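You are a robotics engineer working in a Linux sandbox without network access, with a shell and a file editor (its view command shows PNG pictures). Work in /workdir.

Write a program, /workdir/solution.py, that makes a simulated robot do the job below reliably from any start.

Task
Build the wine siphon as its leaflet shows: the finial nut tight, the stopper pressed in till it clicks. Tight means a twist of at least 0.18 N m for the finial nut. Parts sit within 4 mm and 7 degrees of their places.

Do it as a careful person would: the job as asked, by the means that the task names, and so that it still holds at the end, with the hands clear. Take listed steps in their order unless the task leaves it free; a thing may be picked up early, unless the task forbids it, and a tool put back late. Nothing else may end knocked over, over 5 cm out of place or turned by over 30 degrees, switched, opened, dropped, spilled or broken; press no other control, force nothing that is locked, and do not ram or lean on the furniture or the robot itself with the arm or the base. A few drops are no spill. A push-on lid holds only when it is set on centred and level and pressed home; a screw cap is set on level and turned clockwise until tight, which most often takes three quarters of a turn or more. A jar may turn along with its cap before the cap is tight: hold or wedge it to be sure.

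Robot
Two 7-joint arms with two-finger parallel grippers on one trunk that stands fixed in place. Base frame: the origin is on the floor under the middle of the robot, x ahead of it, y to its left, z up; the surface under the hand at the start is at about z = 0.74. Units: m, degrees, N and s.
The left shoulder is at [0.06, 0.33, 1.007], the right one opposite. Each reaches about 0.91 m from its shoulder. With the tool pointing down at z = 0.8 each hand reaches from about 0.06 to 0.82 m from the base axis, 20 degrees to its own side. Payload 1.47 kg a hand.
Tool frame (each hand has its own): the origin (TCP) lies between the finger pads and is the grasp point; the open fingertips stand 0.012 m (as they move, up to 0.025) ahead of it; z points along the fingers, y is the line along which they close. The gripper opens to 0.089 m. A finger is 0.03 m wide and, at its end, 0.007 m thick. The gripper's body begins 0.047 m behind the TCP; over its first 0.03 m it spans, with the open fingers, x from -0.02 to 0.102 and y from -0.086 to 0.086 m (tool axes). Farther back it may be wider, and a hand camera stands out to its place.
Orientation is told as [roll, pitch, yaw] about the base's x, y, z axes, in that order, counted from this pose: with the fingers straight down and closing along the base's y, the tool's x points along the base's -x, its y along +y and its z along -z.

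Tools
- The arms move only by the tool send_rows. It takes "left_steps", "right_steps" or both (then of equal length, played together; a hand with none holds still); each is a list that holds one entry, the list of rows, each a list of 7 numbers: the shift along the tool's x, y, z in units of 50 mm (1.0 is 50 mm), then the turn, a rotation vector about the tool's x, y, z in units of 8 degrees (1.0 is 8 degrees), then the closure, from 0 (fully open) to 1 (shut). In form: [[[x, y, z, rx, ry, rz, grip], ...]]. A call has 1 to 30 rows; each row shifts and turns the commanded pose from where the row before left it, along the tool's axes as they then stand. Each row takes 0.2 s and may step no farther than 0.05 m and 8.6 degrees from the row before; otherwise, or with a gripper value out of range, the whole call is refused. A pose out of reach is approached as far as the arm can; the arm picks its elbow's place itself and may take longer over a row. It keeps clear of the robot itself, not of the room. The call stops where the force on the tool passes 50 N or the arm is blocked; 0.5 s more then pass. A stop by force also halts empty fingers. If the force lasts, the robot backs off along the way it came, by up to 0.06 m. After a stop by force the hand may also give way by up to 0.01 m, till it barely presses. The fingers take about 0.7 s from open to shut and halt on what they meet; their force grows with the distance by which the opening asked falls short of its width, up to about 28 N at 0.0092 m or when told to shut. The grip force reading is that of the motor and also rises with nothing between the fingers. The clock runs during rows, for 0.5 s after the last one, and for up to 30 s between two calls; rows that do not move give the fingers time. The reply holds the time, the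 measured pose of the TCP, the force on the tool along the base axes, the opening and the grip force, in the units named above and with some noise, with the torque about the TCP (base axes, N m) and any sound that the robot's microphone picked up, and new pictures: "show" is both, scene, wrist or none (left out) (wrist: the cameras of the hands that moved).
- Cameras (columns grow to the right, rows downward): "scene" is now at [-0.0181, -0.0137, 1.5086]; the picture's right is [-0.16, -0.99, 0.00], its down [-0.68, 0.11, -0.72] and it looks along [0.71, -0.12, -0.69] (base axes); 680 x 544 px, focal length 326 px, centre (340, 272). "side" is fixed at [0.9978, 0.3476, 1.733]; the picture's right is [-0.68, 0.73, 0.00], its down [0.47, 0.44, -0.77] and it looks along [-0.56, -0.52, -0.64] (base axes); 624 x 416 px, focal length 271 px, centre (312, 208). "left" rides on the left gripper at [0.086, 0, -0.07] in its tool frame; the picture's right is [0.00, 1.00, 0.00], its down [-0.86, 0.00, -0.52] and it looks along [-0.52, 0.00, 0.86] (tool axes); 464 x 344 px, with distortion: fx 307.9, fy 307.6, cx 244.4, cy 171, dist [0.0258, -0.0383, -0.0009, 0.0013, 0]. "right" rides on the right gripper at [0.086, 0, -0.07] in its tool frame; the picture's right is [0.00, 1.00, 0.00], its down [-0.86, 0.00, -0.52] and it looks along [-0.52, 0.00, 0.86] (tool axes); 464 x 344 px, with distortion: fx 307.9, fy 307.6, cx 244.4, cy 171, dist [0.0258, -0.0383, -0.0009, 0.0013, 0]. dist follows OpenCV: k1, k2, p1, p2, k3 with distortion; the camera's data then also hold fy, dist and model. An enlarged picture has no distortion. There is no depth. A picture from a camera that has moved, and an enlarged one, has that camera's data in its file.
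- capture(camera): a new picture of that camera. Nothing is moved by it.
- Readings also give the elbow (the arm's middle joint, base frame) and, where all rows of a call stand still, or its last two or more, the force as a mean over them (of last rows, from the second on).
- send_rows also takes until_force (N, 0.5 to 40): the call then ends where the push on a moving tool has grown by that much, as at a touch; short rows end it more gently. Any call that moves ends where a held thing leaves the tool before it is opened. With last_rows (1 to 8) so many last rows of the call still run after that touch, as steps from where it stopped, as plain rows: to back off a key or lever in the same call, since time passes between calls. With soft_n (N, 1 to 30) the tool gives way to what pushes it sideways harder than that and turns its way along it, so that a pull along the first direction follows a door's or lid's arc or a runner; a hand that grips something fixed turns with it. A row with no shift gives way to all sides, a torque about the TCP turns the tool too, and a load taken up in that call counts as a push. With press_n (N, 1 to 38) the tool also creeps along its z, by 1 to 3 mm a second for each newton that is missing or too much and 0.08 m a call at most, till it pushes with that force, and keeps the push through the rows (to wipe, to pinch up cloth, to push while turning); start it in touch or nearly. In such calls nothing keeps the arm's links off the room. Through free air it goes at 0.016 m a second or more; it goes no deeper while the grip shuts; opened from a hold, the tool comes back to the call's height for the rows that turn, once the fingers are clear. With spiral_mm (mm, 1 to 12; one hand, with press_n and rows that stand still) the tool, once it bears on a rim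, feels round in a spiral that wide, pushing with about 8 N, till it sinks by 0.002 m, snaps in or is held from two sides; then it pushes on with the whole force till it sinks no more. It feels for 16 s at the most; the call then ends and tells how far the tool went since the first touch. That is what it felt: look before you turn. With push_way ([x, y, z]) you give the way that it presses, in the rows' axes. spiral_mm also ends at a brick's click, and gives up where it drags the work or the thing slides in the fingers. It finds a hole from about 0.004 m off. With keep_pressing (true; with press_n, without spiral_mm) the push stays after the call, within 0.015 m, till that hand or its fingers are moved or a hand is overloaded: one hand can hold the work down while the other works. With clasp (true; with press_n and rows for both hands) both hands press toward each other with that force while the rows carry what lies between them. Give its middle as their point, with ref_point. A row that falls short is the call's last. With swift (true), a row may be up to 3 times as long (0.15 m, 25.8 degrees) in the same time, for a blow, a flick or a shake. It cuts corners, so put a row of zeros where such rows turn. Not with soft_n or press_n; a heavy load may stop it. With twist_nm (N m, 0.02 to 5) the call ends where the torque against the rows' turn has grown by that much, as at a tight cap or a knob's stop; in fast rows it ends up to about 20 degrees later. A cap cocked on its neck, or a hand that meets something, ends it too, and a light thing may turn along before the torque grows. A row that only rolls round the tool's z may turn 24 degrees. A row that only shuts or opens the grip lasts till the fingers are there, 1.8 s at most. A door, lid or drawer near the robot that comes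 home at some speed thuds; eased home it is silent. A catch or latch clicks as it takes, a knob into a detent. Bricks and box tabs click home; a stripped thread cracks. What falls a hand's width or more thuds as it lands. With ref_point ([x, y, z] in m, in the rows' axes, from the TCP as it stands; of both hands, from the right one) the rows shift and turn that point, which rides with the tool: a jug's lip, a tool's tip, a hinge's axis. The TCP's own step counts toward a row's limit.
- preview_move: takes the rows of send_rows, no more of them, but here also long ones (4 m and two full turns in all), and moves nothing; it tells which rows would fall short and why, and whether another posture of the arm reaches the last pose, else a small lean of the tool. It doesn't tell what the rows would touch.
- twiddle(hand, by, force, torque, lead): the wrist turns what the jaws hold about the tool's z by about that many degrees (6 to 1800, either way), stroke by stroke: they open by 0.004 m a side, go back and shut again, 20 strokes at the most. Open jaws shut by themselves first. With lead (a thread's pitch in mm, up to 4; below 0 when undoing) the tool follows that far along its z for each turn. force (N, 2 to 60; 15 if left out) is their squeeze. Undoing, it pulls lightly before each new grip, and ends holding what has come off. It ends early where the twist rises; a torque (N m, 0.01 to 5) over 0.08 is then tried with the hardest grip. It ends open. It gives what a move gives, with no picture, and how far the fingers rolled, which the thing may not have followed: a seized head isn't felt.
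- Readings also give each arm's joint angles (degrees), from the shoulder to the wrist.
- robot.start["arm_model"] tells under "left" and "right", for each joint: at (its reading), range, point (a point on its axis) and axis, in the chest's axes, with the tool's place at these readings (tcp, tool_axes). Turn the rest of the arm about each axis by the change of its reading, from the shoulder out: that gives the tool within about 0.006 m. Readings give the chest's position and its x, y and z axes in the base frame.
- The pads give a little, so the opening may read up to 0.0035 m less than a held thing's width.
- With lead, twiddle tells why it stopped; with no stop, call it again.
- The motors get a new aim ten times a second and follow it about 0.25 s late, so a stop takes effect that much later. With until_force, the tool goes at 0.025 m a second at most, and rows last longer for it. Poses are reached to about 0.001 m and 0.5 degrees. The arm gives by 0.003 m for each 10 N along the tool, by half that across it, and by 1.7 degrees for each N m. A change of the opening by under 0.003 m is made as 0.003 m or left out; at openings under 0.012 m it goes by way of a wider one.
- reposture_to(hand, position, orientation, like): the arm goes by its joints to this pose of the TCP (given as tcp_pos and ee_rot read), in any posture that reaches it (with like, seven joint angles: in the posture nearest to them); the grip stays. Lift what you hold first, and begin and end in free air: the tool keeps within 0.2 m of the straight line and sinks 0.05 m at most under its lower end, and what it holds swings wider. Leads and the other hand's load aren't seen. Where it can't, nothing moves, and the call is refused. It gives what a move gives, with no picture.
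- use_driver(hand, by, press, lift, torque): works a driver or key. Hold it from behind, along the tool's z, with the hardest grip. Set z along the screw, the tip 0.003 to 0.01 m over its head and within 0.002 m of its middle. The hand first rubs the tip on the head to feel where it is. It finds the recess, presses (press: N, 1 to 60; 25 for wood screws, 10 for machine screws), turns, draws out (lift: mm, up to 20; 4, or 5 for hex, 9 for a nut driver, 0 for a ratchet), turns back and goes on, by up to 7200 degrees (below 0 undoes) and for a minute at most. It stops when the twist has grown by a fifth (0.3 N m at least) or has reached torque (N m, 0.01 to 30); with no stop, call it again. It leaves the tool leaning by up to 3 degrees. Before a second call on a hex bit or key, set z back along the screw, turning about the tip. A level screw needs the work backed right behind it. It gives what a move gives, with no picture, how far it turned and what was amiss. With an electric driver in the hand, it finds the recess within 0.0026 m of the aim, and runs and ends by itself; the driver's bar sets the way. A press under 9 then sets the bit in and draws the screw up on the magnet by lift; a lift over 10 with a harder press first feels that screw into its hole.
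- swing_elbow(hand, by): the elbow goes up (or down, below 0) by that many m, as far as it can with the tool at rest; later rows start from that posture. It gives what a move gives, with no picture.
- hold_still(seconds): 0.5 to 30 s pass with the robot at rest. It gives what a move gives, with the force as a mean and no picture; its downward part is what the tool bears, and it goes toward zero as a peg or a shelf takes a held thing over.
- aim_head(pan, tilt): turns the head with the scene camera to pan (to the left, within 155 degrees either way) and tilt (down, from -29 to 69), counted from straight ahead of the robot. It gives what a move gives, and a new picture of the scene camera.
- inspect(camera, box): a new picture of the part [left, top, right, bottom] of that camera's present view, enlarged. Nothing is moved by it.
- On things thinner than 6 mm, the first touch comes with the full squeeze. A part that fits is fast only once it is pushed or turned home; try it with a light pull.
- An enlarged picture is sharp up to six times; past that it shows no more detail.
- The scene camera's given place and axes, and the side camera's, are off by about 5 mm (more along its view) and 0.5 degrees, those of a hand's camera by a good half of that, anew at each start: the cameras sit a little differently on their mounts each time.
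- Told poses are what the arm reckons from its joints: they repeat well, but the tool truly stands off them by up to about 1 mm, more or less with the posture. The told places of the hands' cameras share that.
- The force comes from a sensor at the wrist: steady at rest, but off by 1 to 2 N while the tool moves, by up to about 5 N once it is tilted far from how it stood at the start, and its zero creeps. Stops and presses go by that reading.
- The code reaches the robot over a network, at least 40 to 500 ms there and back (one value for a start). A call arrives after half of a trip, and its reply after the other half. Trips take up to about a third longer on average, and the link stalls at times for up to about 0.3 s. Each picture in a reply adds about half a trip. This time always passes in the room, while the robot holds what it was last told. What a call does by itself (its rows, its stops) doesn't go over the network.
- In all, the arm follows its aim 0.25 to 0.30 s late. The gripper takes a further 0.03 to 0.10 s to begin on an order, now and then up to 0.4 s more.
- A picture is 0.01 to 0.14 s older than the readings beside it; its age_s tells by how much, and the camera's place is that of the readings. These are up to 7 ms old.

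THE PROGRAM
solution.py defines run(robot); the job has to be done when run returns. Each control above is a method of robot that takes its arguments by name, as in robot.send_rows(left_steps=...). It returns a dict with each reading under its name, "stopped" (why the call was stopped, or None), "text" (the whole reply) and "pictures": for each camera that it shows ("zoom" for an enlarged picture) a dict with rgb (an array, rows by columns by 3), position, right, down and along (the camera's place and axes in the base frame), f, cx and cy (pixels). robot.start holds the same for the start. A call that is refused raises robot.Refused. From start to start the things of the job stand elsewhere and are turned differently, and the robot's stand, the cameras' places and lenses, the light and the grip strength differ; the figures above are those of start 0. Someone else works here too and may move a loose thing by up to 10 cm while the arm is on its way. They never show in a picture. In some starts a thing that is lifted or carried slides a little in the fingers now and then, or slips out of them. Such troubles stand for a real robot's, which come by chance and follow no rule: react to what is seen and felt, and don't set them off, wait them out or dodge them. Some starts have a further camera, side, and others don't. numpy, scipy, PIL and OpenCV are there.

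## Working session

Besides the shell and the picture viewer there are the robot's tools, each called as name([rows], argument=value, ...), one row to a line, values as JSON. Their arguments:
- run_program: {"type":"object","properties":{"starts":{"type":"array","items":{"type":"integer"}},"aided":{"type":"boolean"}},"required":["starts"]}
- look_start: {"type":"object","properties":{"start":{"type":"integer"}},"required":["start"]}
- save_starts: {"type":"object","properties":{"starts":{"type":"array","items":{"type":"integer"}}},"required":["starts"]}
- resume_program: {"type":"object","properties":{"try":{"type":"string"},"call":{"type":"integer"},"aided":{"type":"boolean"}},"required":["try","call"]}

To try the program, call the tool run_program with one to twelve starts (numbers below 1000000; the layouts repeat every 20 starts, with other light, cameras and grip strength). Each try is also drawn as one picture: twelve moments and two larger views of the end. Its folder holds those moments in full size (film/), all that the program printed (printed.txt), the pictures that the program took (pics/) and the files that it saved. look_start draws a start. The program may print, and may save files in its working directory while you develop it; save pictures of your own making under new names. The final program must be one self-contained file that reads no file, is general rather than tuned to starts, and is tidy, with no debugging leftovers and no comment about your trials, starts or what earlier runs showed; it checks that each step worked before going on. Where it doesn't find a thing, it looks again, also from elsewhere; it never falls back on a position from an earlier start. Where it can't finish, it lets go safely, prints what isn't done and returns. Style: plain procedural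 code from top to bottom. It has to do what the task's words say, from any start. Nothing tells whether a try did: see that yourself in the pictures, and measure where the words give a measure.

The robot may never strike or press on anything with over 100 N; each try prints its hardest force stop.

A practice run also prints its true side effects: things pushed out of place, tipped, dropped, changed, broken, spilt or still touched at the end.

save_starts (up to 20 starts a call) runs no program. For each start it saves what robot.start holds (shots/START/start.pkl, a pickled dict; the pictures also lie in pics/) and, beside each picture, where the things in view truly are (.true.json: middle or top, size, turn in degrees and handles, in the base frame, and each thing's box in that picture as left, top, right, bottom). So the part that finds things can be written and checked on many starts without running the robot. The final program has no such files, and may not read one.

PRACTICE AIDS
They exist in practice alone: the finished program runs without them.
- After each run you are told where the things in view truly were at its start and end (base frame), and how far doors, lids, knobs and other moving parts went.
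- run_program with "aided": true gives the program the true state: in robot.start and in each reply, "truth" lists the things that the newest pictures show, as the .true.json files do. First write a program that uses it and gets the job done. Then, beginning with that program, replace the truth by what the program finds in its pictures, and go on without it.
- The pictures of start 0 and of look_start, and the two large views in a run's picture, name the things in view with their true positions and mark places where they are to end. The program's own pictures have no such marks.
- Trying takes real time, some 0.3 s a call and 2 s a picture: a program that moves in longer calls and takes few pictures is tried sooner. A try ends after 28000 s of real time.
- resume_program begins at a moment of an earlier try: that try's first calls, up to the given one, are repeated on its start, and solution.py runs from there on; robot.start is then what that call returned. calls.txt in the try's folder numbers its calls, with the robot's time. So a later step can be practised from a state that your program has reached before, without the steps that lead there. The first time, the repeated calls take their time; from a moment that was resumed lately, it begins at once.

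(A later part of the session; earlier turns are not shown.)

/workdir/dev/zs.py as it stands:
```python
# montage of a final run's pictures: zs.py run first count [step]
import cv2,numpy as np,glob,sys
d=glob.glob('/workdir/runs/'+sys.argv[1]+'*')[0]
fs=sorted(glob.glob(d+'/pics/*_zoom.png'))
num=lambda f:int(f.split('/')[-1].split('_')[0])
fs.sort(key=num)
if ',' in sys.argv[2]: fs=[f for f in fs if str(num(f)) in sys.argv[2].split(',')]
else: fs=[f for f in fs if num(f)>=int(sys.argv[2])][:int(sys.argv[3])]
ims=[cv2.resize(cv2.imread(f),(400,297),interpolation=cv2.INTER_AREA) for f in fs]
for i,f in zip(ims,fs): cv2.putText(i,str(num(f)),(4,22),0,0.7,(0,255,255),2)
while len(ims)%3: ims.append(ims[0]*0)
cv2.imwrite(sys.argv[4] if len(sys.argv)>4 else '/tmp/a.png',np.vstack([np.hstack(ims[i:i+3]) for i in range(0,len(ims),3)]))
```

View /tmp/a.png

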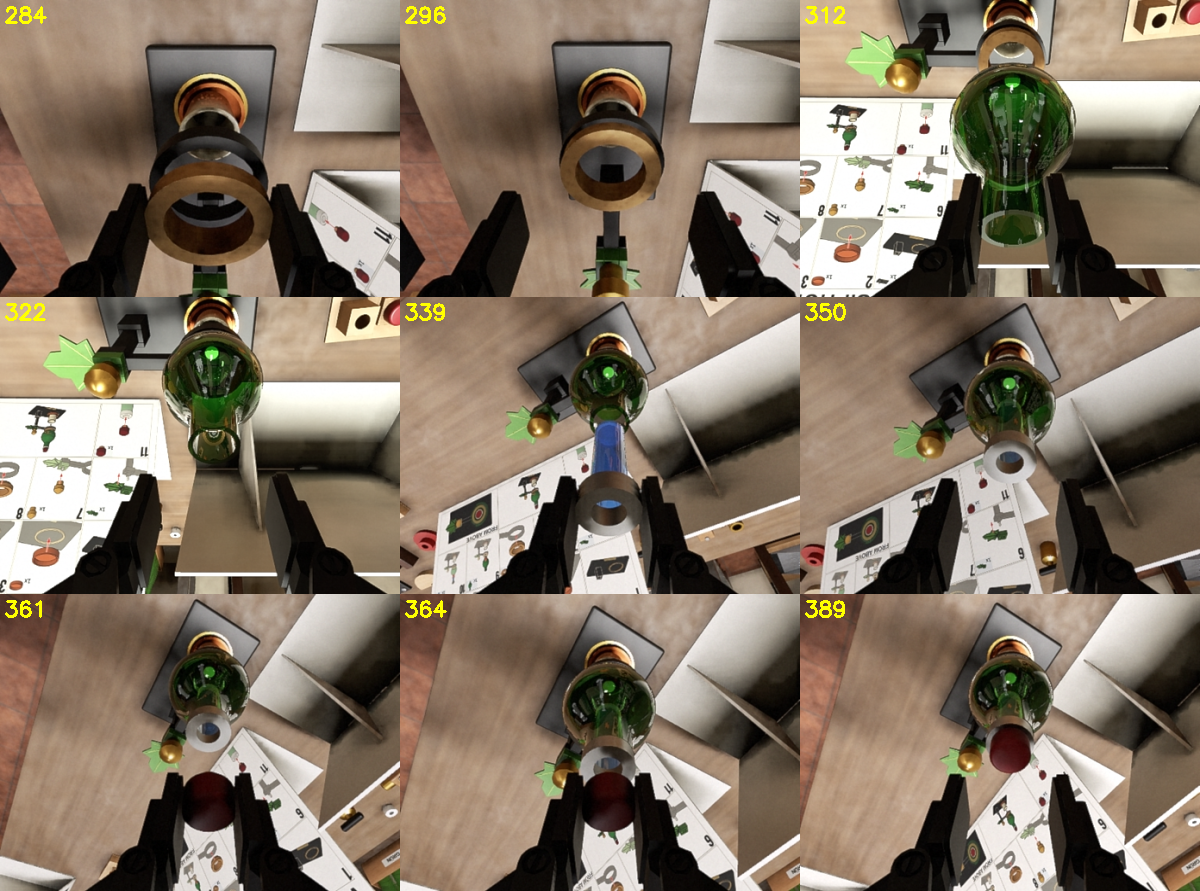

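View /tmp/b.png

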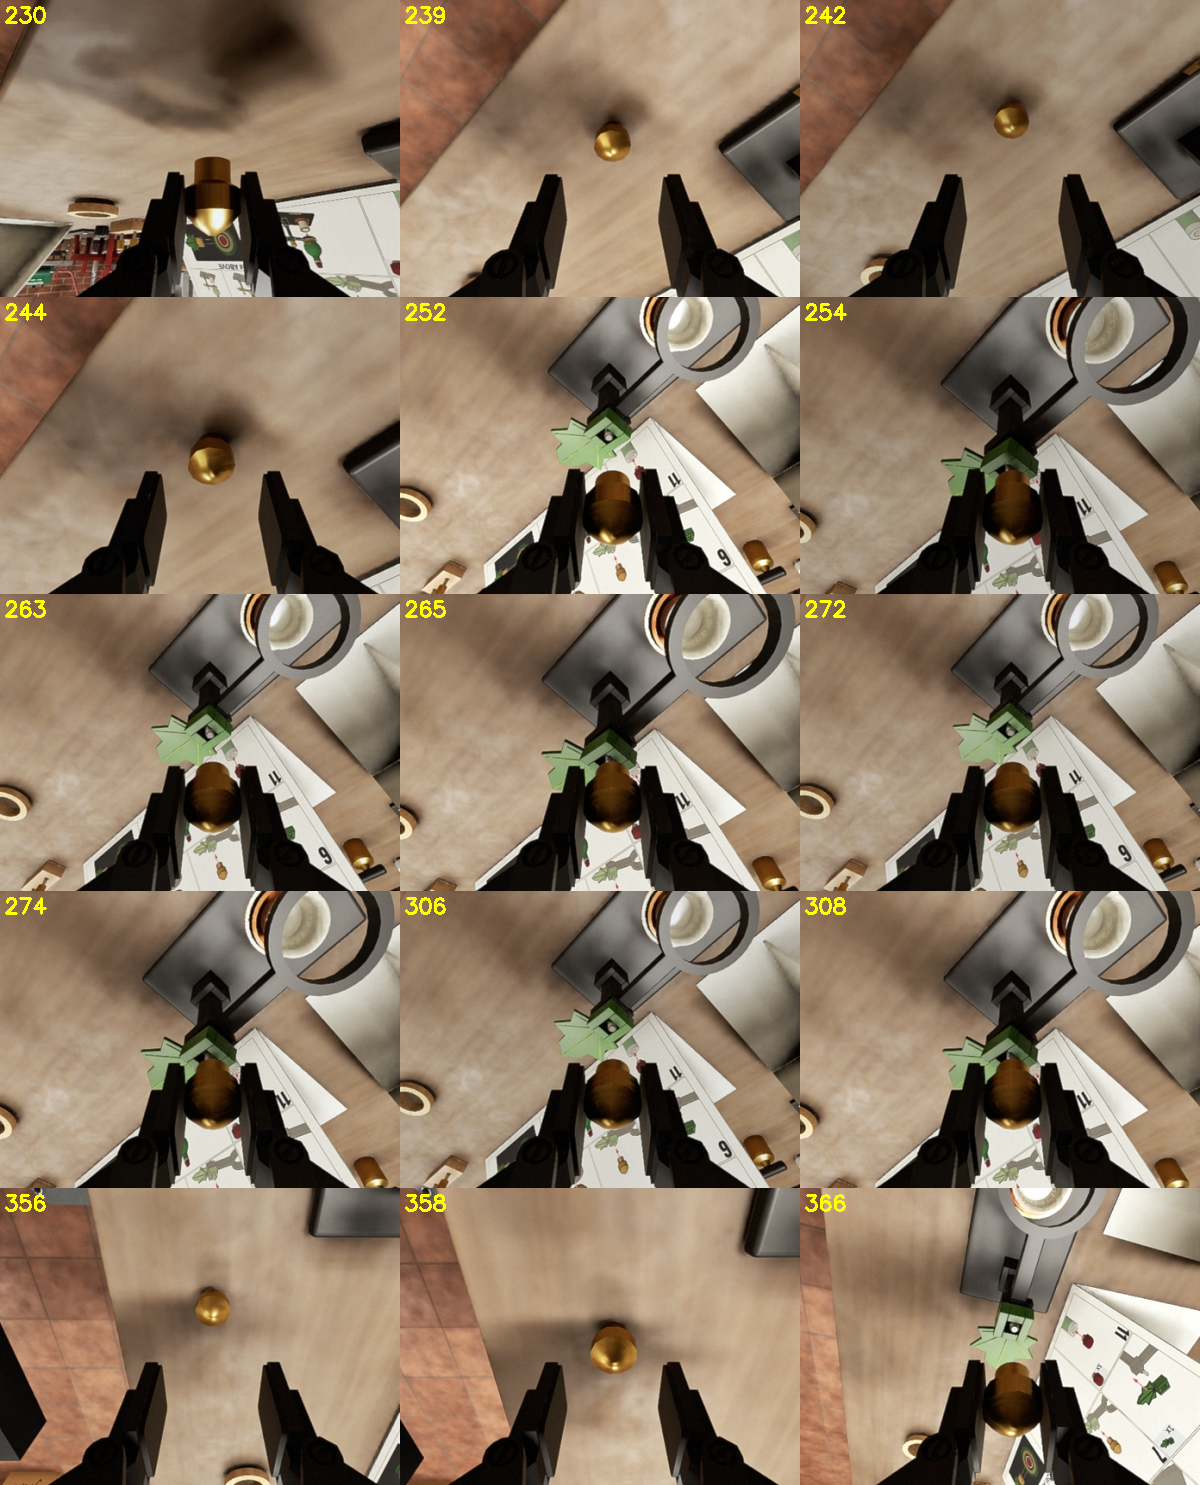

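run_program(starts=[512,513,514,515,516,517,518,519,522,524,525,526], aided=false)

```text
start 512: the program ran to its end; ended at 814 s after 303 calls; force stops 0; side effects: none; picture: runs/035_start512/film.png
truly, at the start (base frame, m): copper drip dish middle [0.472, 0.171, 0.747], turned 105.0 degrees; stoneware tasting cup middle [0.438, 0.386, 0.764], turned 104.0 degrees; square iron post middle [0.612, 0.176, 0.813], turned -85.0 degrees; ring arm middle [0.536, -0.323, 0.746], turned 117.0 degrees; iron vine leaf middle [0.506, -0.155, 0.746], turned 126.0 degrees; cork ring middle [0.532, -0.457, 0.749], turned -159.0 degrees; siphon flask middle [0.598, 0.35, 0.823], turned 95.0 degrees; ice tube middle [0.604, 0.271, 0.786], turned 95.0 degrees; finial nut middle [0.426, -0.316, 0.753], turned -158.0 degrees; tube stopper middle [0.608, 0.224, 0.757], turned 95.0 degrees; parts holder middle [0.604, 0.268, 0.768], turned -85.0 degrees; siphon foot middle [0.58, 0.01, 0.768], turned -90.0 degrees; siphon leaflet middle [0.768, -0.24, 0.873], turned -90.0 degrees; tap leaflet middle [0.761, 0.23, 0.873], turned 90.0 degrees; basket pin middle [0.635, -0.52, 0.769], turned 90.0 degrees
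truly, at the end (base frame, m): copper drip dish middle [0.581, 0.05, 0.763], turned 105.0 degrees; stoneware tasting cup middle [0.579, 0.05, 0.784], turned 89.0 degrees; square iron post middle [0.58, -0.039, 0.824], turned -90.0 degrees; ring arm middle [0.58, 0.017, 0.863], turned -90.0 degrees; iron vine leaf middle [0.579, -0.064, 0.876], turned -91.0 degrees; cork ring middle [0.58, 0.05, 0.87], turned -129.0 degrees; siphon flask middle [0.581, 0.05, 0.906], turned 87.0 degrees; ice tube middle [0.58, 0.049, 0.954], turned 60.0 degrees; finial nut middle [0.58, -0.038, 0.899], turned -107.0 degrees; tube stopper middle [0.58, 0.05, 0.998], turned 91.0 degrees; basket pin middle [0.635, -0.52, 0.769], turned 90.0 degrees; parts holder middle [0.604, 0.268, 0.768], turned -85.0 degrees; basket pin middle [0.635, -0.57, 0.769], turned 90.0 degrees
The siphon is built.

start 513: the program ran to its end; ended at 1039 s after 471 calls; force stops 0; side effects: none; picture: runs/035_start513/film.png
truly, at the start (base frame, m): copper drip dish middle [0.517, -0.017, 0.747], turned -135.0 degrees; stoneware tasting cup middle [0.497, 0.148, 0.764], turned -35.0 degrees; square iron post middle [0.653, 0.145, 0.813], turned -92.0 degrees; ring arm middle [0.673, -0.293, 0.746], turned -61.0 degrees; iron vine leaf middle [0.514, -0.2, 0.746], turned 18.0 degrees; cork ring middle [0.496, -0.337, 0.749], turned 166.0 degrees; siphon flask middle [0.658, 0.32, 0.823], turned 88.0 degrees; ice tube middle [0.656, 0.24, 0.786], turned 88.0 degrees; finial nut middle [0.601, -0.183, 0.753], turned -174.0 degrees; tube stopper middle [0.655, 0.193, 0.757], turned 88.0 degrees; siphon foot middle [0.63, -0.04, 0.768], turned -90.0 degrees; parts holder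 middle [0.656, 0.237, 0.768], turned -92.0 degrees
truly, at the end (base frame, m): copper drip dish middle [0.63, -0.001, 0.763], turned -136.0 degrees; stoneware tasting cup middle [0.63, -0.001, 0.784], turned -35.0 degrees; square iron post middle [0.63, -0.089, 0.824], turned -90.0 degrees; ring arm middle [0.63, -0.034, 0.863], turned -90.0 degrees; iron vine leaf middle [0.63, -0.114, 0.876], turned -91.0 degrees; cork ring middle [0.629, 0.0, 0.87], turned -100.0 degrees; siphon flask middle [0.628, 0.0, 0.906], turned 59.0 degrees; ice tube middle [0.629, 0.0, 0.954], turned 45.0 degrees; finial nut middle [0.63, -0.088, 0.899], turned -39.0 degrees; tube stopper middle [0.629, 0.0, 0.998], turned 108.0 degrees
Trying again, as the dish is not where it should be.
Trying again, as the cork does not go into its place.
The siphon is built.

start 514: the program ran to its end; ended at 868 s after 334 calls; force stops 0; side effects: none; picture: runs/035_start514/film.png
truly, at the start (base frame, m): copper drip dish middle [0.461, 0.216, 0.747], turned 92.0 degrees; stoneware tasting cup middle [0.48, 0.339, 0.764], turned -66.0 degrees; square iron post middle [0.591, 0.2, 0.813], turned -92.0 degrees; ring arm middle [0.52, -0.224, 0.746], turned -20.0 degrees; iron vine leaf middle [0.466, 0.07, 0.746], turned 98.0 degrees; cork ring middle [0.632, -0.37, 0.749], turned -119.0 degrees; siphon flask middle [0.597, 0.375, 0.823], turned 88.0 degrees; ice tube middle [0.594, 0.295, 0.786], turned 88.0 degrees; finial nut middle [0.442, -0.363, 0.753], turned -45.0 degrees; tube stopper middle [0.592, 0.248, 0.757], turned 88.0 degrees; parts holder middle [0.594, 0.292, 0.768], turned -92.0 degrees; siphon foot middle [0.58, 0.06, 0.768], turned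 -90.0 degrees; tap leaflet middle [0.761, 0.28, 0.873], turned 90.0 degrees; siphon leaflet middle [0.811, -0.189, 0.873], turned -94.0 degrees
truly, at the end (base frame, m): copper drip dish middle [0.581, 0.1, 0.763], turned 92.0 degrees; stoneware tasting cup middle [0.58, 0.099, 0.784], turned -64.0 degrees; square iron post middle [0.58, 0.011, 0.824], turned -90.0 degrees; ring arm middle [0.58, 0.066, 0.863], turned -91.0 degrees; iron vine leaf middle [0.579, -0.014, 0.876], turned -91.0 degrees; cork ring middle [0.58, 0.099, 0.87], turned -149.0 degrees; siphon flask middle [0.581, 0.099, 0.906], turned 76.0 degrees; ice tube middle [0.58, 0.099, 0.954], turned 76.0 degrees; finial nut middle [0.579, 0.012, 0.899], turned -133.0 degrees; tube stopper middle [0.58, 0.099, 0.998], turned 90.0 degrees; basket pin middle [0.635, -0.47, 0.769], turned 90.0 degrees; parts holder middle [0.594, 0.292, 0.768], turned -92.0 degrees; basket pin middle [0.635, -0.52, 0.769], turned 90.0 degrees; pin block middle [0.635, -0.495, 0.751], turned 90.0 degrees
Trying again, as the cup is not where it should be.
The siphon is built.

start 515: the program ran to its end; ended at 1182 s after 463 calls; force stops 0; side effects: none; picture: runs/035_start515/film.png
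truly, at the start (base frame, m): copper drip dish middle [0.405, 0.076, 0.747], turned -122.0 degrees; stoneware tasting cup middle [0.383, 0.193, 0.764], turned -143.0 degrees; square iron post middle [0.482, 0.25, 0.813], turned -104.0 degrees; ring arm middle [0.539, -0.19, 0.746], turned 83.0 degrees; iron vine leaf middle [0.384, -0.239, 0.746], turned 172.0 degrees; cork ring middle [0.434, -0.412, 0.749], turned -177.0 degrees; siphon flask middle [0.525, 0.42, 0.823], turned 76.0 degrees; ice tube middle [0.505, 0.342, 0.786], turned 76.0 degrees; finial nut middle [0.439, -0.103, 0.753], turned -84.0 degrees; tube stopper middle [0.494, 0.297, 0.757], turned 76.0 degrees; siphon foot middle [0.53, 0.06, 0.768], turned -90.0 degrees; siphon leaflet middle [0.748, -0.187, 0.873], turned -78.0 degrees; parts holder middle [0.505, 0.34, 0.768], turned -104.0 degrees; tap leaflet middle [0.711, 0.28, 0.873], turned 90.0 degrees
truly, at the end (base frame, m): copper drip dish middle [0.53, 0.1, 0.763], turned -62.0 degrees; stoneware tasting cup middle [0.529, 0.1, 0.784], turned -143.0 degrees; square iron post middle [0.53, 0.011, 0.824], turned -90.0 degrees; ring arm middle [0.53, 0.067, 0.863], turned -90.0 degrees; iron vine leaf middle [0.531, -0.014, 0.876], turned -90.0 degrees; cork ring middle [0.531, 0.1, 0.87], turned -147.0 degrees; siphon flask middle [0.531, 0.099, 0.906], turned 75.0 degrees; ice tube middle [0.53, 0.099, 0.954], turned 75.0 degrees; finial nut middle [0.53, 0.012, 0.899], turned -89.0 degrees; tube stopper middle [0.53, 0.1, 0.998], turned 56.0 degrees; parts holder middle [0.505, 0.34, 0.768], turned -104.0 degrees; basket pin middle [0.585, -0.47, 0.769], turned 90.0 degrees; basket pin middle [0.585, -0.52, 0.769], turned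 90.0 degrees; pin block middle [0.585, -0.495, 0.751], turned 90.0 degrees; spindle wing nut middle [0.585, -0.62, 0.752], turned 90.0 degrees
Trying again, as the dish is not where it should be.
Trying again, as the dish does not go into its place.
The siphon is built.

start 516: the program ran to its end; ended at 780 s after 320 calls; force stops 0; side effects: none; picture: runs/035_start516/film.png
truly, at the start (base frame, m): copper drip dish middle [0.365, 0.309, 0.747], turned -164.0 degrees; stoneware tasting cup middle [0.344, -0.078, 0.764], turned -164.0 degrees; square iron post middle [0.474, 0.148, 0.813], turned -95.0 degrees; ring arm middle [0.468, -0.331, 0.746], turned -158.0 degrees; iron vine leaf middle [0.352, 0.113, 0.746], turned -160.0 degrees; cork ring middle [0.405, -0.201, 0.749], turned -134.0 degrees; siphon flask middle [0.49, 0.322, 0.823], turned 85.0 degrees; ice tube middle [0.483, 0.242, 0.786], turned 85.0 degrees; finial nut middle [0.326, -0.248, 0.753], turned 46.0 degrees; tube stopper middle [0.479, 0.195, 0.757], turned 85.0 degrees; siphon foot middle [0.48, -0.04, 0.768], turned -90.0 degrees; parts holder middle [0.482, 0.24, 0.768], turned -95.0 degrees; tap leaflet middle [0.661, 0.18, 0.873], turned 90.0 degrees; siphon leaflet middle [0.695, -0.277, 0.873], turned -101.0 degrees
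truly, at the end (base frame, m): copper drip dish middle [0.48, 0.0, 0.763], turned -165.0 degrees; stoneware tasting cup middle [0.48, 0.001, 0.784], turned -165.0 degrees; square iron post middle [0.48, -0.089, 0.824], turned -90.0 degrees; ring arm middle [0.481, -0.033, 0.863], turned -90.0 degrees; iron vine leaf middle [0.48, -0.114, 0.876], turned -91.0 degrees; cork ring middle [0.481, 0.0, 0.87], turned -135.0 degrees; siphon flask middle [0.481, 0.0, 0.906], turned 61.0 degrees; ice tube middle [0.48, -0.001, 0.954], turned 74.0 degrees; finial nut middle [0.48, -0.088, 0.899], turned -57.0 degrees; tube stopper middle [0.48, 0.0, 0.998], turned 44.0 degrees; basket pin middle [0.535, -0.57, 0.769], turned 90.0 degrees; parts holder middle [0.483, 0.24, 0.768], turned -95.0 degrees; basket pin middle [0.535, -0.62, 0.769], turned 90.0 degrees; pin block middle [0.535, -0.595, 0.751], turned 90.0 degrees
The siphon is built.

start 517: the program ran to its end; ended at 870 s after 328 calls; force stops 0; side effects: none; picture: runs/035_start517/film.png
truly, at the start (base frame, m): copper drip dish middle [0.407, 0.07, 0.747], turned 99.0 degrees; stoneware tasting cup middle [0.436, 0.168, 0.764], turned -171.0 degrees; square iron post middle [0.53, 0.117, 0.813], turned -104.0 degrees; ring arm middle [0.561, -0.294, 0.746], turned 54.0 degrees; iron vine leaf middle [0.447, -0.047, 0.746], turned -161.0 degrees; cork ring middle [0.457, -0.52, 0.749], turned -35.0 degrees; siphon flask middle [0.572, 0.287, 0.823], turned 76.0 degrees; ice tube middle [0.553, 0.209, 0.786], turned 76.0 degrees; finial nut middle [0.484, -0.168, 0.753], turned 179.0 degrees; tube stopper middle [0.542, 0.164, 0.757], turned 76.0 degrees; siphon foot middle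 [0.58, -0.09, 0.768], turned -90.0 degrees; parts holder middle [0.552, 0.207, 0.768], turned -104.0 degrees; tap leaflet middle [0.761, 0.13, 0.873], turned 90.0 degrees; siphon leaflet middle [0.785, -0.332, 0.873], turned -92.0 degrees
truly, at the end (base frame, m): copper drip dish middle [0.58, -0.051, 0.763], turned 99.0 degrees; stoneware tasting cup middle [0.579, -0.051, 0.784], turned -170.0 degrees; square iron post middle [0.58, -0.139, 0.824], turned -90.0 degrees; ring arm middle [0.581, -0.083, 0.863], turned -91.0 degrees; iron vine leaf middle [0.579, -0.164, 0.876], turned -91.0 degrees; cork ring middle [0.58, -0.049, 0.87], turned -2.0 degrees; siphon flask middle [0.581, -0.05, 0.906], turned 31.0 degrees; ice tube middle [0.58, -0.05, 0.954], turned 45.0 degrees; finial nut middle [0.58, -0.138, 0.899], turned 82.0 degrees; tube stopper middle [0.58, -0.05, 0.998], turned 75.0 degrees; parts holder middle [0.553, 0.207, 0.768], turned -103.0 degrees
Trying again, as the nut is not where it should be.
The siphon is built.

start 518: the program ran to its end; ended at 796 s after 311 calls; force stops 0; side effects: none; picture: runs/035_start518/film.png
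truly, at the start (base frame, m): copper drip dish middle [0.507, -0.02, 0.747], turned 36.0 degrees; stoneware tasting cup middle [0.512, 0.402, 0.764], turned -108.0 degrees; square iron post middle [0.615, 0.211, 0.813], turned -87.0 degrees; ring arm middle [0.605, -0.218, 0.746], turned -124.0 degrees; iron vine leaf middle [0.541, 0.097, 0.746], turned -98.0 degrees; cork ring middle [0.615, -0.357, 0.749], turned 39.0 degrees; siphon flask middle [0.607, 0.386, 0.823], turned 93.0 degrees; ice tube middle [0.61, 0.306, 0.786], turned 93.0 degrees; finial nut middle [0.495, -0.157, 0.753], turned -96.0 degrees; tube stopper middle [0.613, 0.259, 0.757], turned 93.0 degrees; siphon foot middle [0.68, 0.01, 0.768], turned -90.0 degrees; parts holder middle [0.61, 0.303, 0.768], turned -87.0 degrees
truly, at the end (base frame, m): copper drip dish middle [0.68, 0.05, 0.763], turned 36.0 degrees; stoneware tasting cup middle [0.679, 0.049, 0.784], turned -108.0 degrees; square iron post middle [0.68, -0.039, 0.824], turned -90.0 degrees; ring arm middle [0.68, 0.017, 0.863], turned -91.0 degrees; iron vine leaf middle [0.679, -0.064, 0.876], turned -91.0 degrees; cork ring middle [0.68, 0.051, 0.87], turned -5.0 degrees; siphon flask middle [0.68, 0.051, 0.906], turned 135.0 degrees; ice tube middle [0.68, 0.05, 0.954], turned 54.0 degrees; finial nut middle [0.68, -0.038, 0.899], turned 137.0 degrees; tube stopper middle [0.68, 0.05, 0.998], turned 147.0 degrees; parts holder middle [0.61, 0.303, 0.768], turned -87.0 degrees
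The siphon is built.

start 519: the program ran to its end; ended at 846 s after 347 calls; force stops 0; side effects: none; picture: runs/035_start519/film.png
truly, at the start (base frame, m): copper drip dish middle [0.382, -0.051, 0.747], turned -32.0 degrees; stoneware tasting cup middle [0.405, 0.109, 0.764], turned 43.0 degrees; square iron post middle [0.505, 0.199, 0.813], turned -94.0 degrees; ring arm middle [0.47, -0.285, 0.746], turned 179.0 degrees; iron vine leaf middle [0.398, -0.165, 0.746], turned 106.0 degrees; cork ring middle [0.436, -0.456, 0.749], turned -21.0 degrees; siphon flask middle [0.518, 0.374, 0.823], turned 86.0 degrees; ice tube middle [0.512, 0.294, 0.786], turned 86.0 degrees; finial nut middle [0.587, -0.361, 0.753], turned 161.0 degrees; tube stopper middle [0.508, 0.247, 0.757], turned 86.0 degrees; parts holder middle [0.512, 0.291, 0.768], turned -94.0 degrees; tap leaflet middle [0.711, 0.23, 0.873], turned 90.0 degrees; siphon foot middle [0.53, 0.01, 0.768], turned -90.0 degrees; siphon leaflet middle [0.754, -0.229, 0.873], turned -97.0 degrees; basket pin middle [0.585, -0.52, 0.769], turned 90.0 degrees; pin block middle [0.585, -0.545, 0.751], turned 90.0 degrees
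truly, at the end (base frame, m): copper drip dish middle [0.53, 0.05, 0.763], turned -32.0 degrees; stoneware tasting cup middle [0.529, 0.05, 0.784], turned 43.0 degrees; square iron post middle [0.53, -0.039, 0.824], turned -90.0 degrees; ring arm middle [0.531, 0.017, 0.863], turned -90.0 degrees; iron vine leaf middle [0.529, -0.064, 0.876], turned -91.0 degrees; siphon flask middle [0.531, 0.049, 0.906], turned 60.0 degrees; ice tube middle [0.531, 0.05, 0.954], turned 75.0 degrees; finial nut middle [0.53, -0.038, 0.899], turned -111.0 degrees; tube stopper middle [0.531, 0.051, 0.998], turned 44.0 degrees; parts holder middle [0.512, 0.291, 0.768], turned -94.0 degrees; basket pin middle [0.585, -0.52, 0.769], turned 90.0 degrees; basket pin middle [0.585, -0.57, 0.769], turned 90.0 degrees; pin block middle [0.585, -0.545, 0.751], turned 90.0 degrees
Trying again, as the nut is not where it should be.
The siphon is built.

start 522: the program ran to its end; ended at 737 s after 293 calls; force stops 0; side effects: none; picture: runs/035_start522/film.png
truly, at the start (base frame, m): copper drip dish middle [0.354, 0.126, 0.747], turned 99.0 degrees; stoneware tasting cup middle [0.424, 0.245, 0.764], turned 48.0 degrees; square iron post middle [0.51, 0.129, 0.813], turned -95.0 degrees; ring arm middle [0.403, -0.231, 0.746], turned 96.0 degrees; iron vine leaf middle [0.389, -0.059, 0.746], turned 163.0 degrees; cork ring middle [0.454, -0.498, 0.749], turned 151.0 degrees; siphon flask middle [0.524, 0.303, 0.823], turned 85.0 degrees; ice tube middle [0.517, 0.223, 0.786], turned 85.0 degrees; finial nut middle [0.508, -0.378, 0.753], turned -90.0 degrees; tube stopper middle [0.514, 0.176, 0.757], turned 85.0 degrees; parts holder middle [0.517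, 0.221, 0.768], turned -95.0 degrees; siphon foot middle [0.53, -0.09, 0.768], turned -90.0 degrees; tap leaflet middle [0.711, 0.13, 0.873], turned 90.0 degrees; siphon leaflet middle [0.707, -0.348, 0.873], turned -88.0 degrees
truly, at the end (base frame, m): copper drip dish middle [0.531, -0.05, 0.763], turned 99.0 degrees; stoneware tasting cup middle [0.53, -0.05, 0.784], turned 47.0 degrees; square iron post middle [0.53, -0.139, 0.824], turned -90.0 degrees; ring arm middle [0.531, -0.083, 0.863], turned -91.0 degrees; iron vine leaf middle [0.529, -0.164, 0.876], turned -91.0 degrees; siphon flask middle [0.53, -0.05, 0.906], turned 76.0 degrees; ice tube middle [0.53, -0.05, 0.954], turned 45.0 degrees; finial nut middle [0.53, -0.138, 0.899], turned -163.0 degrees; tube stopper middle [0.53, -0.049, 0.998], turned 45.0 degrees; parts holder middle [0.517, 0.221, 0.768], turned -95.0 degrees; basket pin middle [0.585, -0.62, 0.769], turned 90.0 degrees; siphon leaflet middle [0.707, -0.348, 0.873], turned -88.0 degrees
The siphon is built.

start 524: the program ran to its end; ended at 828 s after 299 calls; force stops 0; side effects: none; picture: runs/035_start524/film.png
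truly, at the start (base frame, m): copper drip dish middle [0.415, 0.24, 0.747], turned -102.0 degrees; stoneware tasting cup middle [0.458, 0.054, 0.764], turned -5.0 degrees; square iron post middle [0.54, 0.121, 0.813], turned -90.0 degrees; ring arm middle [0.59, -0.491, 0.746], turned -57.0 degrees; iron vine leaf middle [0.365, -0.385, 0.746], turned 93.0 degrees; cork ring middle [0.496, -0.28, 0.749], turned -49.0 degrees; siphon flask middle [0.541, 0.296, 0.823], turned 90.0 degrees; ice tube middle [0.54, 0.216, 0.786], turned 90.0 degrees; finial nut middle [0.488, -0.411, 0.753], turned -80.0 degrees; tube stopper middle [0.54, 0.169, 0.757], turned 90.0 degrees; siphon foot middle [0.53, -0.09, 0.768], turned -90.0 degrees; parts holder middle [0.54, 0.213, 0.768], turned -90.0 degrees; tap leaflet middle [0.711, 0.13, 0.873], turned 90.0 degrees; siphon leaflet middle [0.796, -0.33, 0.873], turned -90.0 degrees
truly, at the end (base frame, m): copper drip dish middle [0.53, -0.051, 0.763], turned -117.0 degrees; stoneware tasting cup middle [0.53, -0.05, 0.784], turned -5.0 degrees; square iron post middle [0.53, -0.139, 0.824], turned -90.0 degrees; ring arm middle [0.53, -0.083, 0.863], turned -90.0 degrees; iron vine leaf middle [0.53, -0.164, 0.876], turned -90.0 degrees; cork ring middle [0.531, -0.05, 0.87], turned -32.0 degrees; siphon flask middle [0.53, -0.051, 0.906], turned 70.0 degrees; ice tube middle [0.529, -0.051, 0.954], turned 60.0 degrees; finial nut middle [0.53, -0.138, 0.899], turned -104.0 degrees; tube stopper middle [0.529, -0.051, 0.998], turned 45.0 degrees; parts holder middle [0.54, 0.213, 0.768], turned -90.0 degrees; basket pin middle [0.585, -0.62, 0.769], turned 90.0 degrees
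The siphon is built.

start 525: the program ran to its end; ended at 918 s after 326 calls; force stops 0; side effects: none; picture: runs/035_start525/film.png
truly, at the start (base frame, m): copper drip dish middle [0.537, 0.154, 0.747], turned -25.0 degrees; stoneware tasting cup middle [0.534, 0.268, 0.764], turned 179.0 degrees; square iron post middle [0.698, 0.052, 0.813], turned -89.0 degrees; ring arm middle [0.615, -0.289, 0.746], turned -84.0 degrees; iron vine leaf middle [0.571, 0.061, 0.746], turned 166.0 degrees; cork ring middle [0.582, -0.523, 0.749], turned 50.0 degrees; siphon flask middle [0.695, 0.227, 0.823], turned 91.0 degrees; ice tube middle [0.696, 0.147, 0.786], turned 91.0 degrees; finial nut middle [0.548, -0.398, 0.753], turned -71.0 degrees; tube stopper middle [0.697, 0.1, 0.757], turned 91.0 degrees; parts holder middle [0.696, 0.144, 0.768], turned -89.0 degrees; siphon foot middle [0.68, -0.09, 0.768], turned -90.0 degrees
truly, at the end (base frame, m): copper drip dish middle [0.68, -0.05, 0.763], turned -41.0 degrees; stoneware tasting cup middle [0.679, -0.051, 0.784], turned 151.0 degrees; square iron post middle [0.68, -0.139, 0.824], turned -90.0 degrees; ring arm middle [0.681, -0.083, 0.863], turned -90.0 degrees; iron vine leaf middle [0.68, -0.164, 0.876], turned -91.0 degrees; cork ring middle [0.681, -0.05, 0.87], turned 5.0 degrees; siphon flask middle [0.681, -0.051, 0.906], turned 46.0 degrees; ice tube middle [0.679, -0.05, 0.954], turned 120.0 degrees; finial nut middle [0.68, -0.138, 0.899], turned -105.0 degrees; tube stopper middle [0.68, -0.049, 0.998], turned 122.0 degrees
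Trying again, as nothing bears the stopper.
The siphon is built.

start 526: the program ran to its end; ended at 783 s after 287 calls; force stops 0; side effects: none; picture: runs/035_start526/film.png
truly, at the start (base frame, m): copper drip dish middle [0.564, -0.093, 0.747], turned 139.0 degrees; stoneware tasting cup middle [0.546, 0.088, 0.764], turned -152.0 degrees; square iron post middle [0.665, 0.106, 0.813], turned -98.0 degrees; ring arm middle [0.71, -0.474, 0.746], turned -24.0 degrees; iron vine leaf middle [0.587, -0.281, 0.746], turned 91.0 degrees; cork ring middle [0.741, -0.278, 0.749], turned -59.0 degrees; siphon flask middle [0.688, 0.279, 0.823], turned 82.0 degrees; ice tube middle [0.678, 0.2, 0.786], turned 82.0 degrees; finial nut middle [0.645, -0.379, 0.753], turned 23.0 degrees; tube stopper middle [0.672, 0.154, 0.757], turned 82.0 degrees; parts holder middle [0.678, 0.198, 0.768], turned -98.0 degrees; siphon foot middle [0.68, -0.09, 0.768], turned -90.0 degrees
truly, at the end (base frame, m): copper drip dish middle [0.68, -0.05, 0.763], turned 139.0 degrees; stoneware tasting cup middle [0.679, -0.05, 0.784], turned -151.0 degrees; square iron post middle [0.68, -0.139, 0.824], turned -90.0 degrees; ring arm middle [0.681, -0.083, 0.863], turned -90.0 degrees; iron vine leaf middle [0.679, -0.164, 0.876], turned -92.0 degrees; cork ring middle [0.681, -0.05, 0.87], turned -73.0 degrees; siphon flask middle [0.681, -0.05, 0.906], turned 31.0 degrees; ice tube middle [0.68, -0.05, 0.954], turned 120.0 degrees; finial nut middle [0.68, -0.138, 0.899], turned 19.0 degrees; tube stopper middle [0.68, -0.05, 0.998], turned 135.0 degrees
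The siphon is built.
```

```bash
cd /workdir/dev; for s in 513 515 525 519 522; do echo $s: $(ls ../runs/035_start$s/pics | grep zoom.png | sed 's/_zoom.png//' | tr '\n' ' '); done; for s in 500 509; do echo $s: $(ls ../runs/034_start$s/pics | grep zoom.png | sed 's/_zoom.png//' | tr '\n' ' '); done; python3 zs.py 035_start515 30 18 /tmp/a.png
```

```text
513: 007 009 013 016 020 022 026 029 035 037 046 054 057 060 067 076 082 085 092 094 097 100 102 104 108 110 119 122 128 133 135 143 145 153 156 159 167 169 177 181 183 193 195 204 207 209 217 219 226 229 231 238 240 261 264 267 273 275 285 287 299 301 339 341 406 408 414 416 428 433 435 442 444 455 459 461 467 469 480 483 485 492 494 521
515: 007 009 013 016 020 022 026 029 034 037 047 056 059 062 074 076 079 083 085 087 091 093 104 106 115 118 129 131 168 171 216 218 226 228 238 240 248 250 270 275 277 283 285 293 298 300 306 308 315 320 323 333 335 343 346 348 355 357 363 366 368 376 378 398 401 403 411 413 421 425 427 435 437 446 450 452 460 462 472 477 480 489 491 516
525: 007 009 013 016 020 022 026 029 034 037 045 053 059 061 068 070 076 081 083 093 095 104 109 111 122 124 133 136 139 147 149 156 159 161 171 173 180 183 186 195 197 216 220 222 229 231 244 248 251 258 260 271 274 276 283 285 298 302 304 313 315 330 332 340 342 370
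519: 008 011 014 017 021 023 027 030 036 039 050 061 068 070 081 092 095 100 111 113 120 125 127 137 139 148 152 154 164 166 174 179 181 190 192 199 202 204 210 212 218 221 224 229 231 233 236 238 240 244 246 253 256 274 277 280 288 290 301 306 308 318 320 327 331 333 341 343 353 356 358 368 370 394
522: 006 009 012 015 019 021 025 028 033 036 046 054 059 062 073 076 083 087 089 096 099 107 112 114 121 123 131 134 136 146 148 154 158 160 168 171 179 184 186 192 194 217 221 223 231 233 243 248 250 258 260 271 275 277 283 285 295 298 300 309 311 336
500: 007 009 013 016 020 022 026 029 036 038 048 055 061 063 074 076 089 093 095 103 105 115 118 120 127 130 138 141 143 150 153 162 166 168 176 178 185 189 191 197 200 222 226 228 235 237 243 248 250 258 260 269 273 276 285 287 299 302 304 317 319 321 325 327 333 335 363
509: 005 008 012 014 018 021 025 027 033 036 044 056 061 063 071 073 083 088 090 096 098 100 104 106 109 113 115 123 125 132 135 138 147 149 157 162 164 175 177 186 189 191 199 201 208 211 213 223 225 245 248 251 258 260 271 276 278 289 291 293 297 299 305 307 314 317 319 328 330 338 341 343 349 351 374
```

View /tmp/a.png

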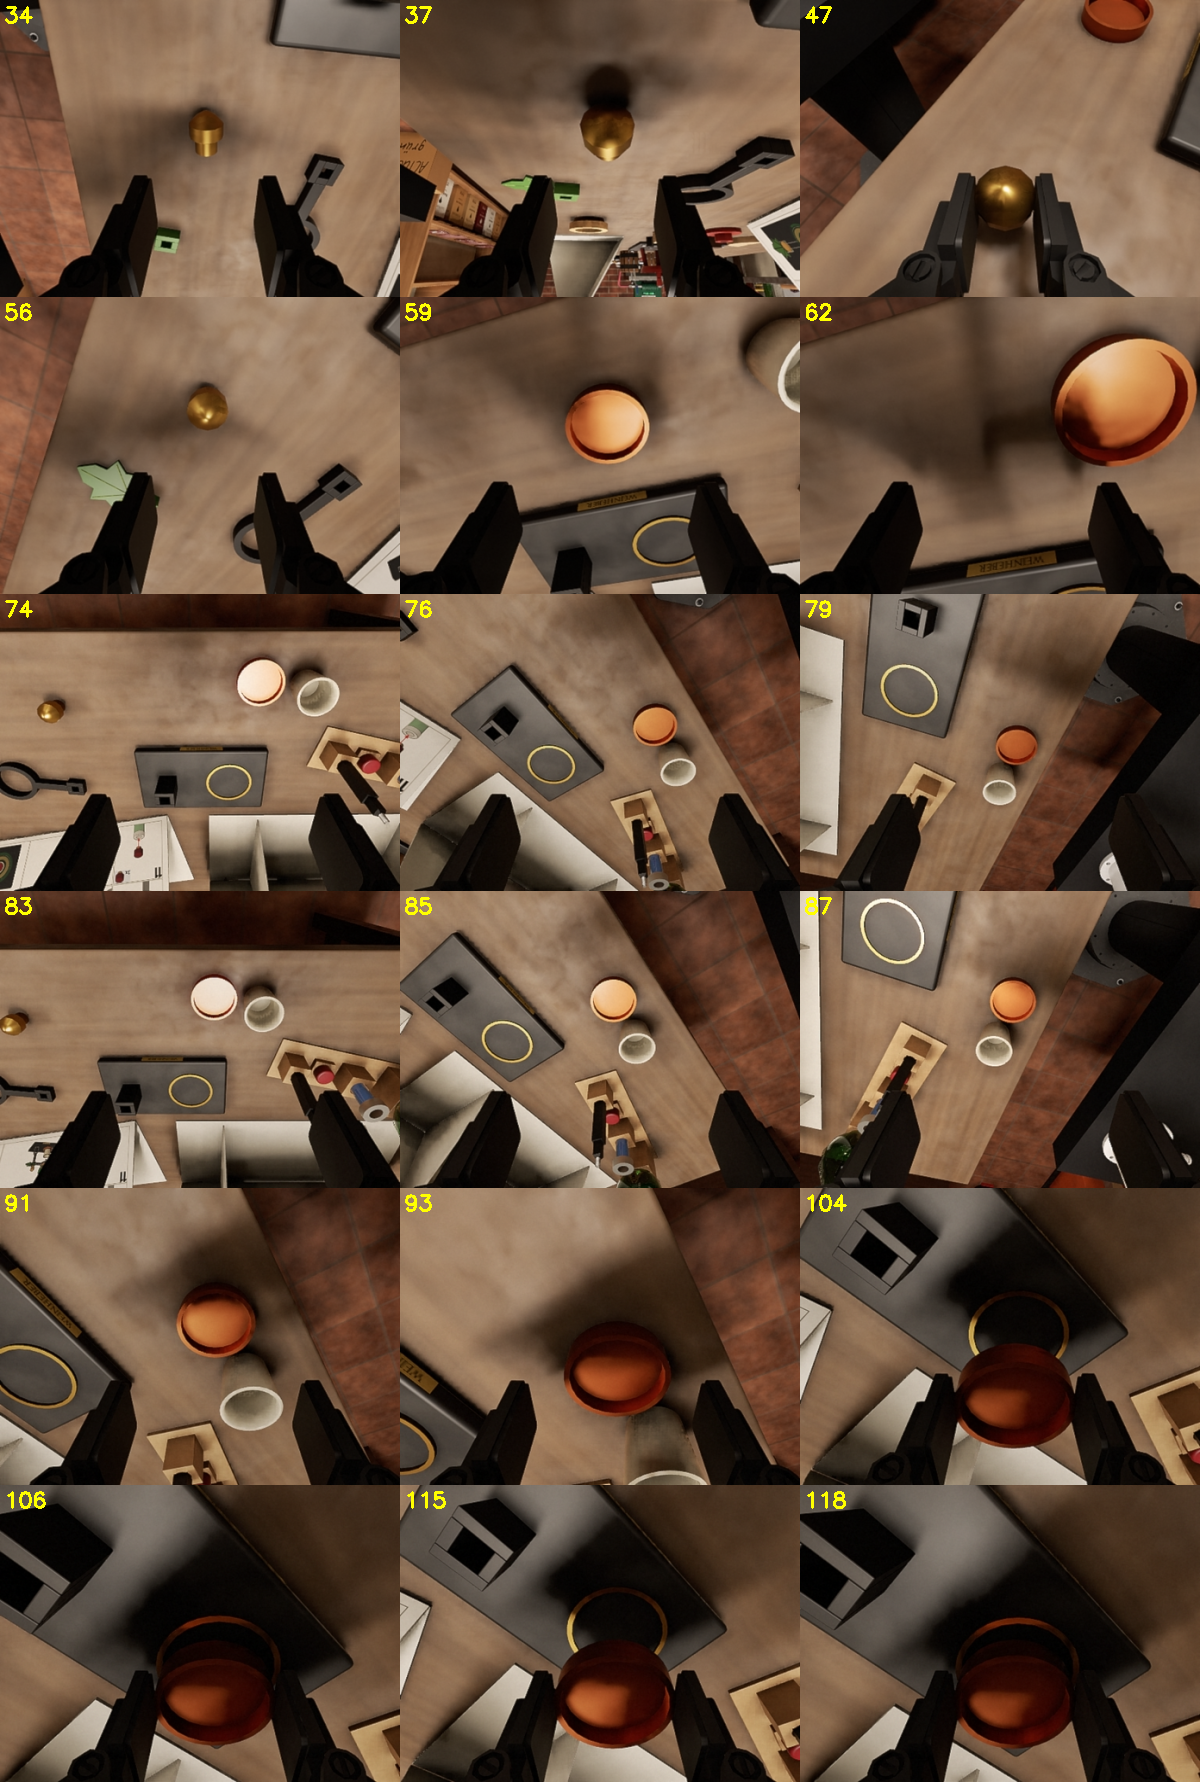

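```bash
cd /workdir/dev; python3 zs.py 035_start515 129,131,168,171,216,218,226,228,238,240,248,250 0 /tmp/a.png; python3 zs.py 035_start513 264,267,273,275,285,287,299,301,339,341,406,408,414,416,428 0 /tmp/b.png; python3 zs.py 035_start525 302,304,313,315,330,332,340,342,370 0 /tmp/c.png; python3 zs.py 035_start519 301,318,394 0 /tmp/d1.png; python3 zs.py 035_start522 243,258,336 0 /tmp/d2.png; python3 -c "
import cv2,numpy as np
cv2.imwrite('/tmp/c.png',np.vstack([cv2.imread('/tmp/'+n+'.png') for n in ('c','d1','d2')]))"
```

```text
(no output)
```

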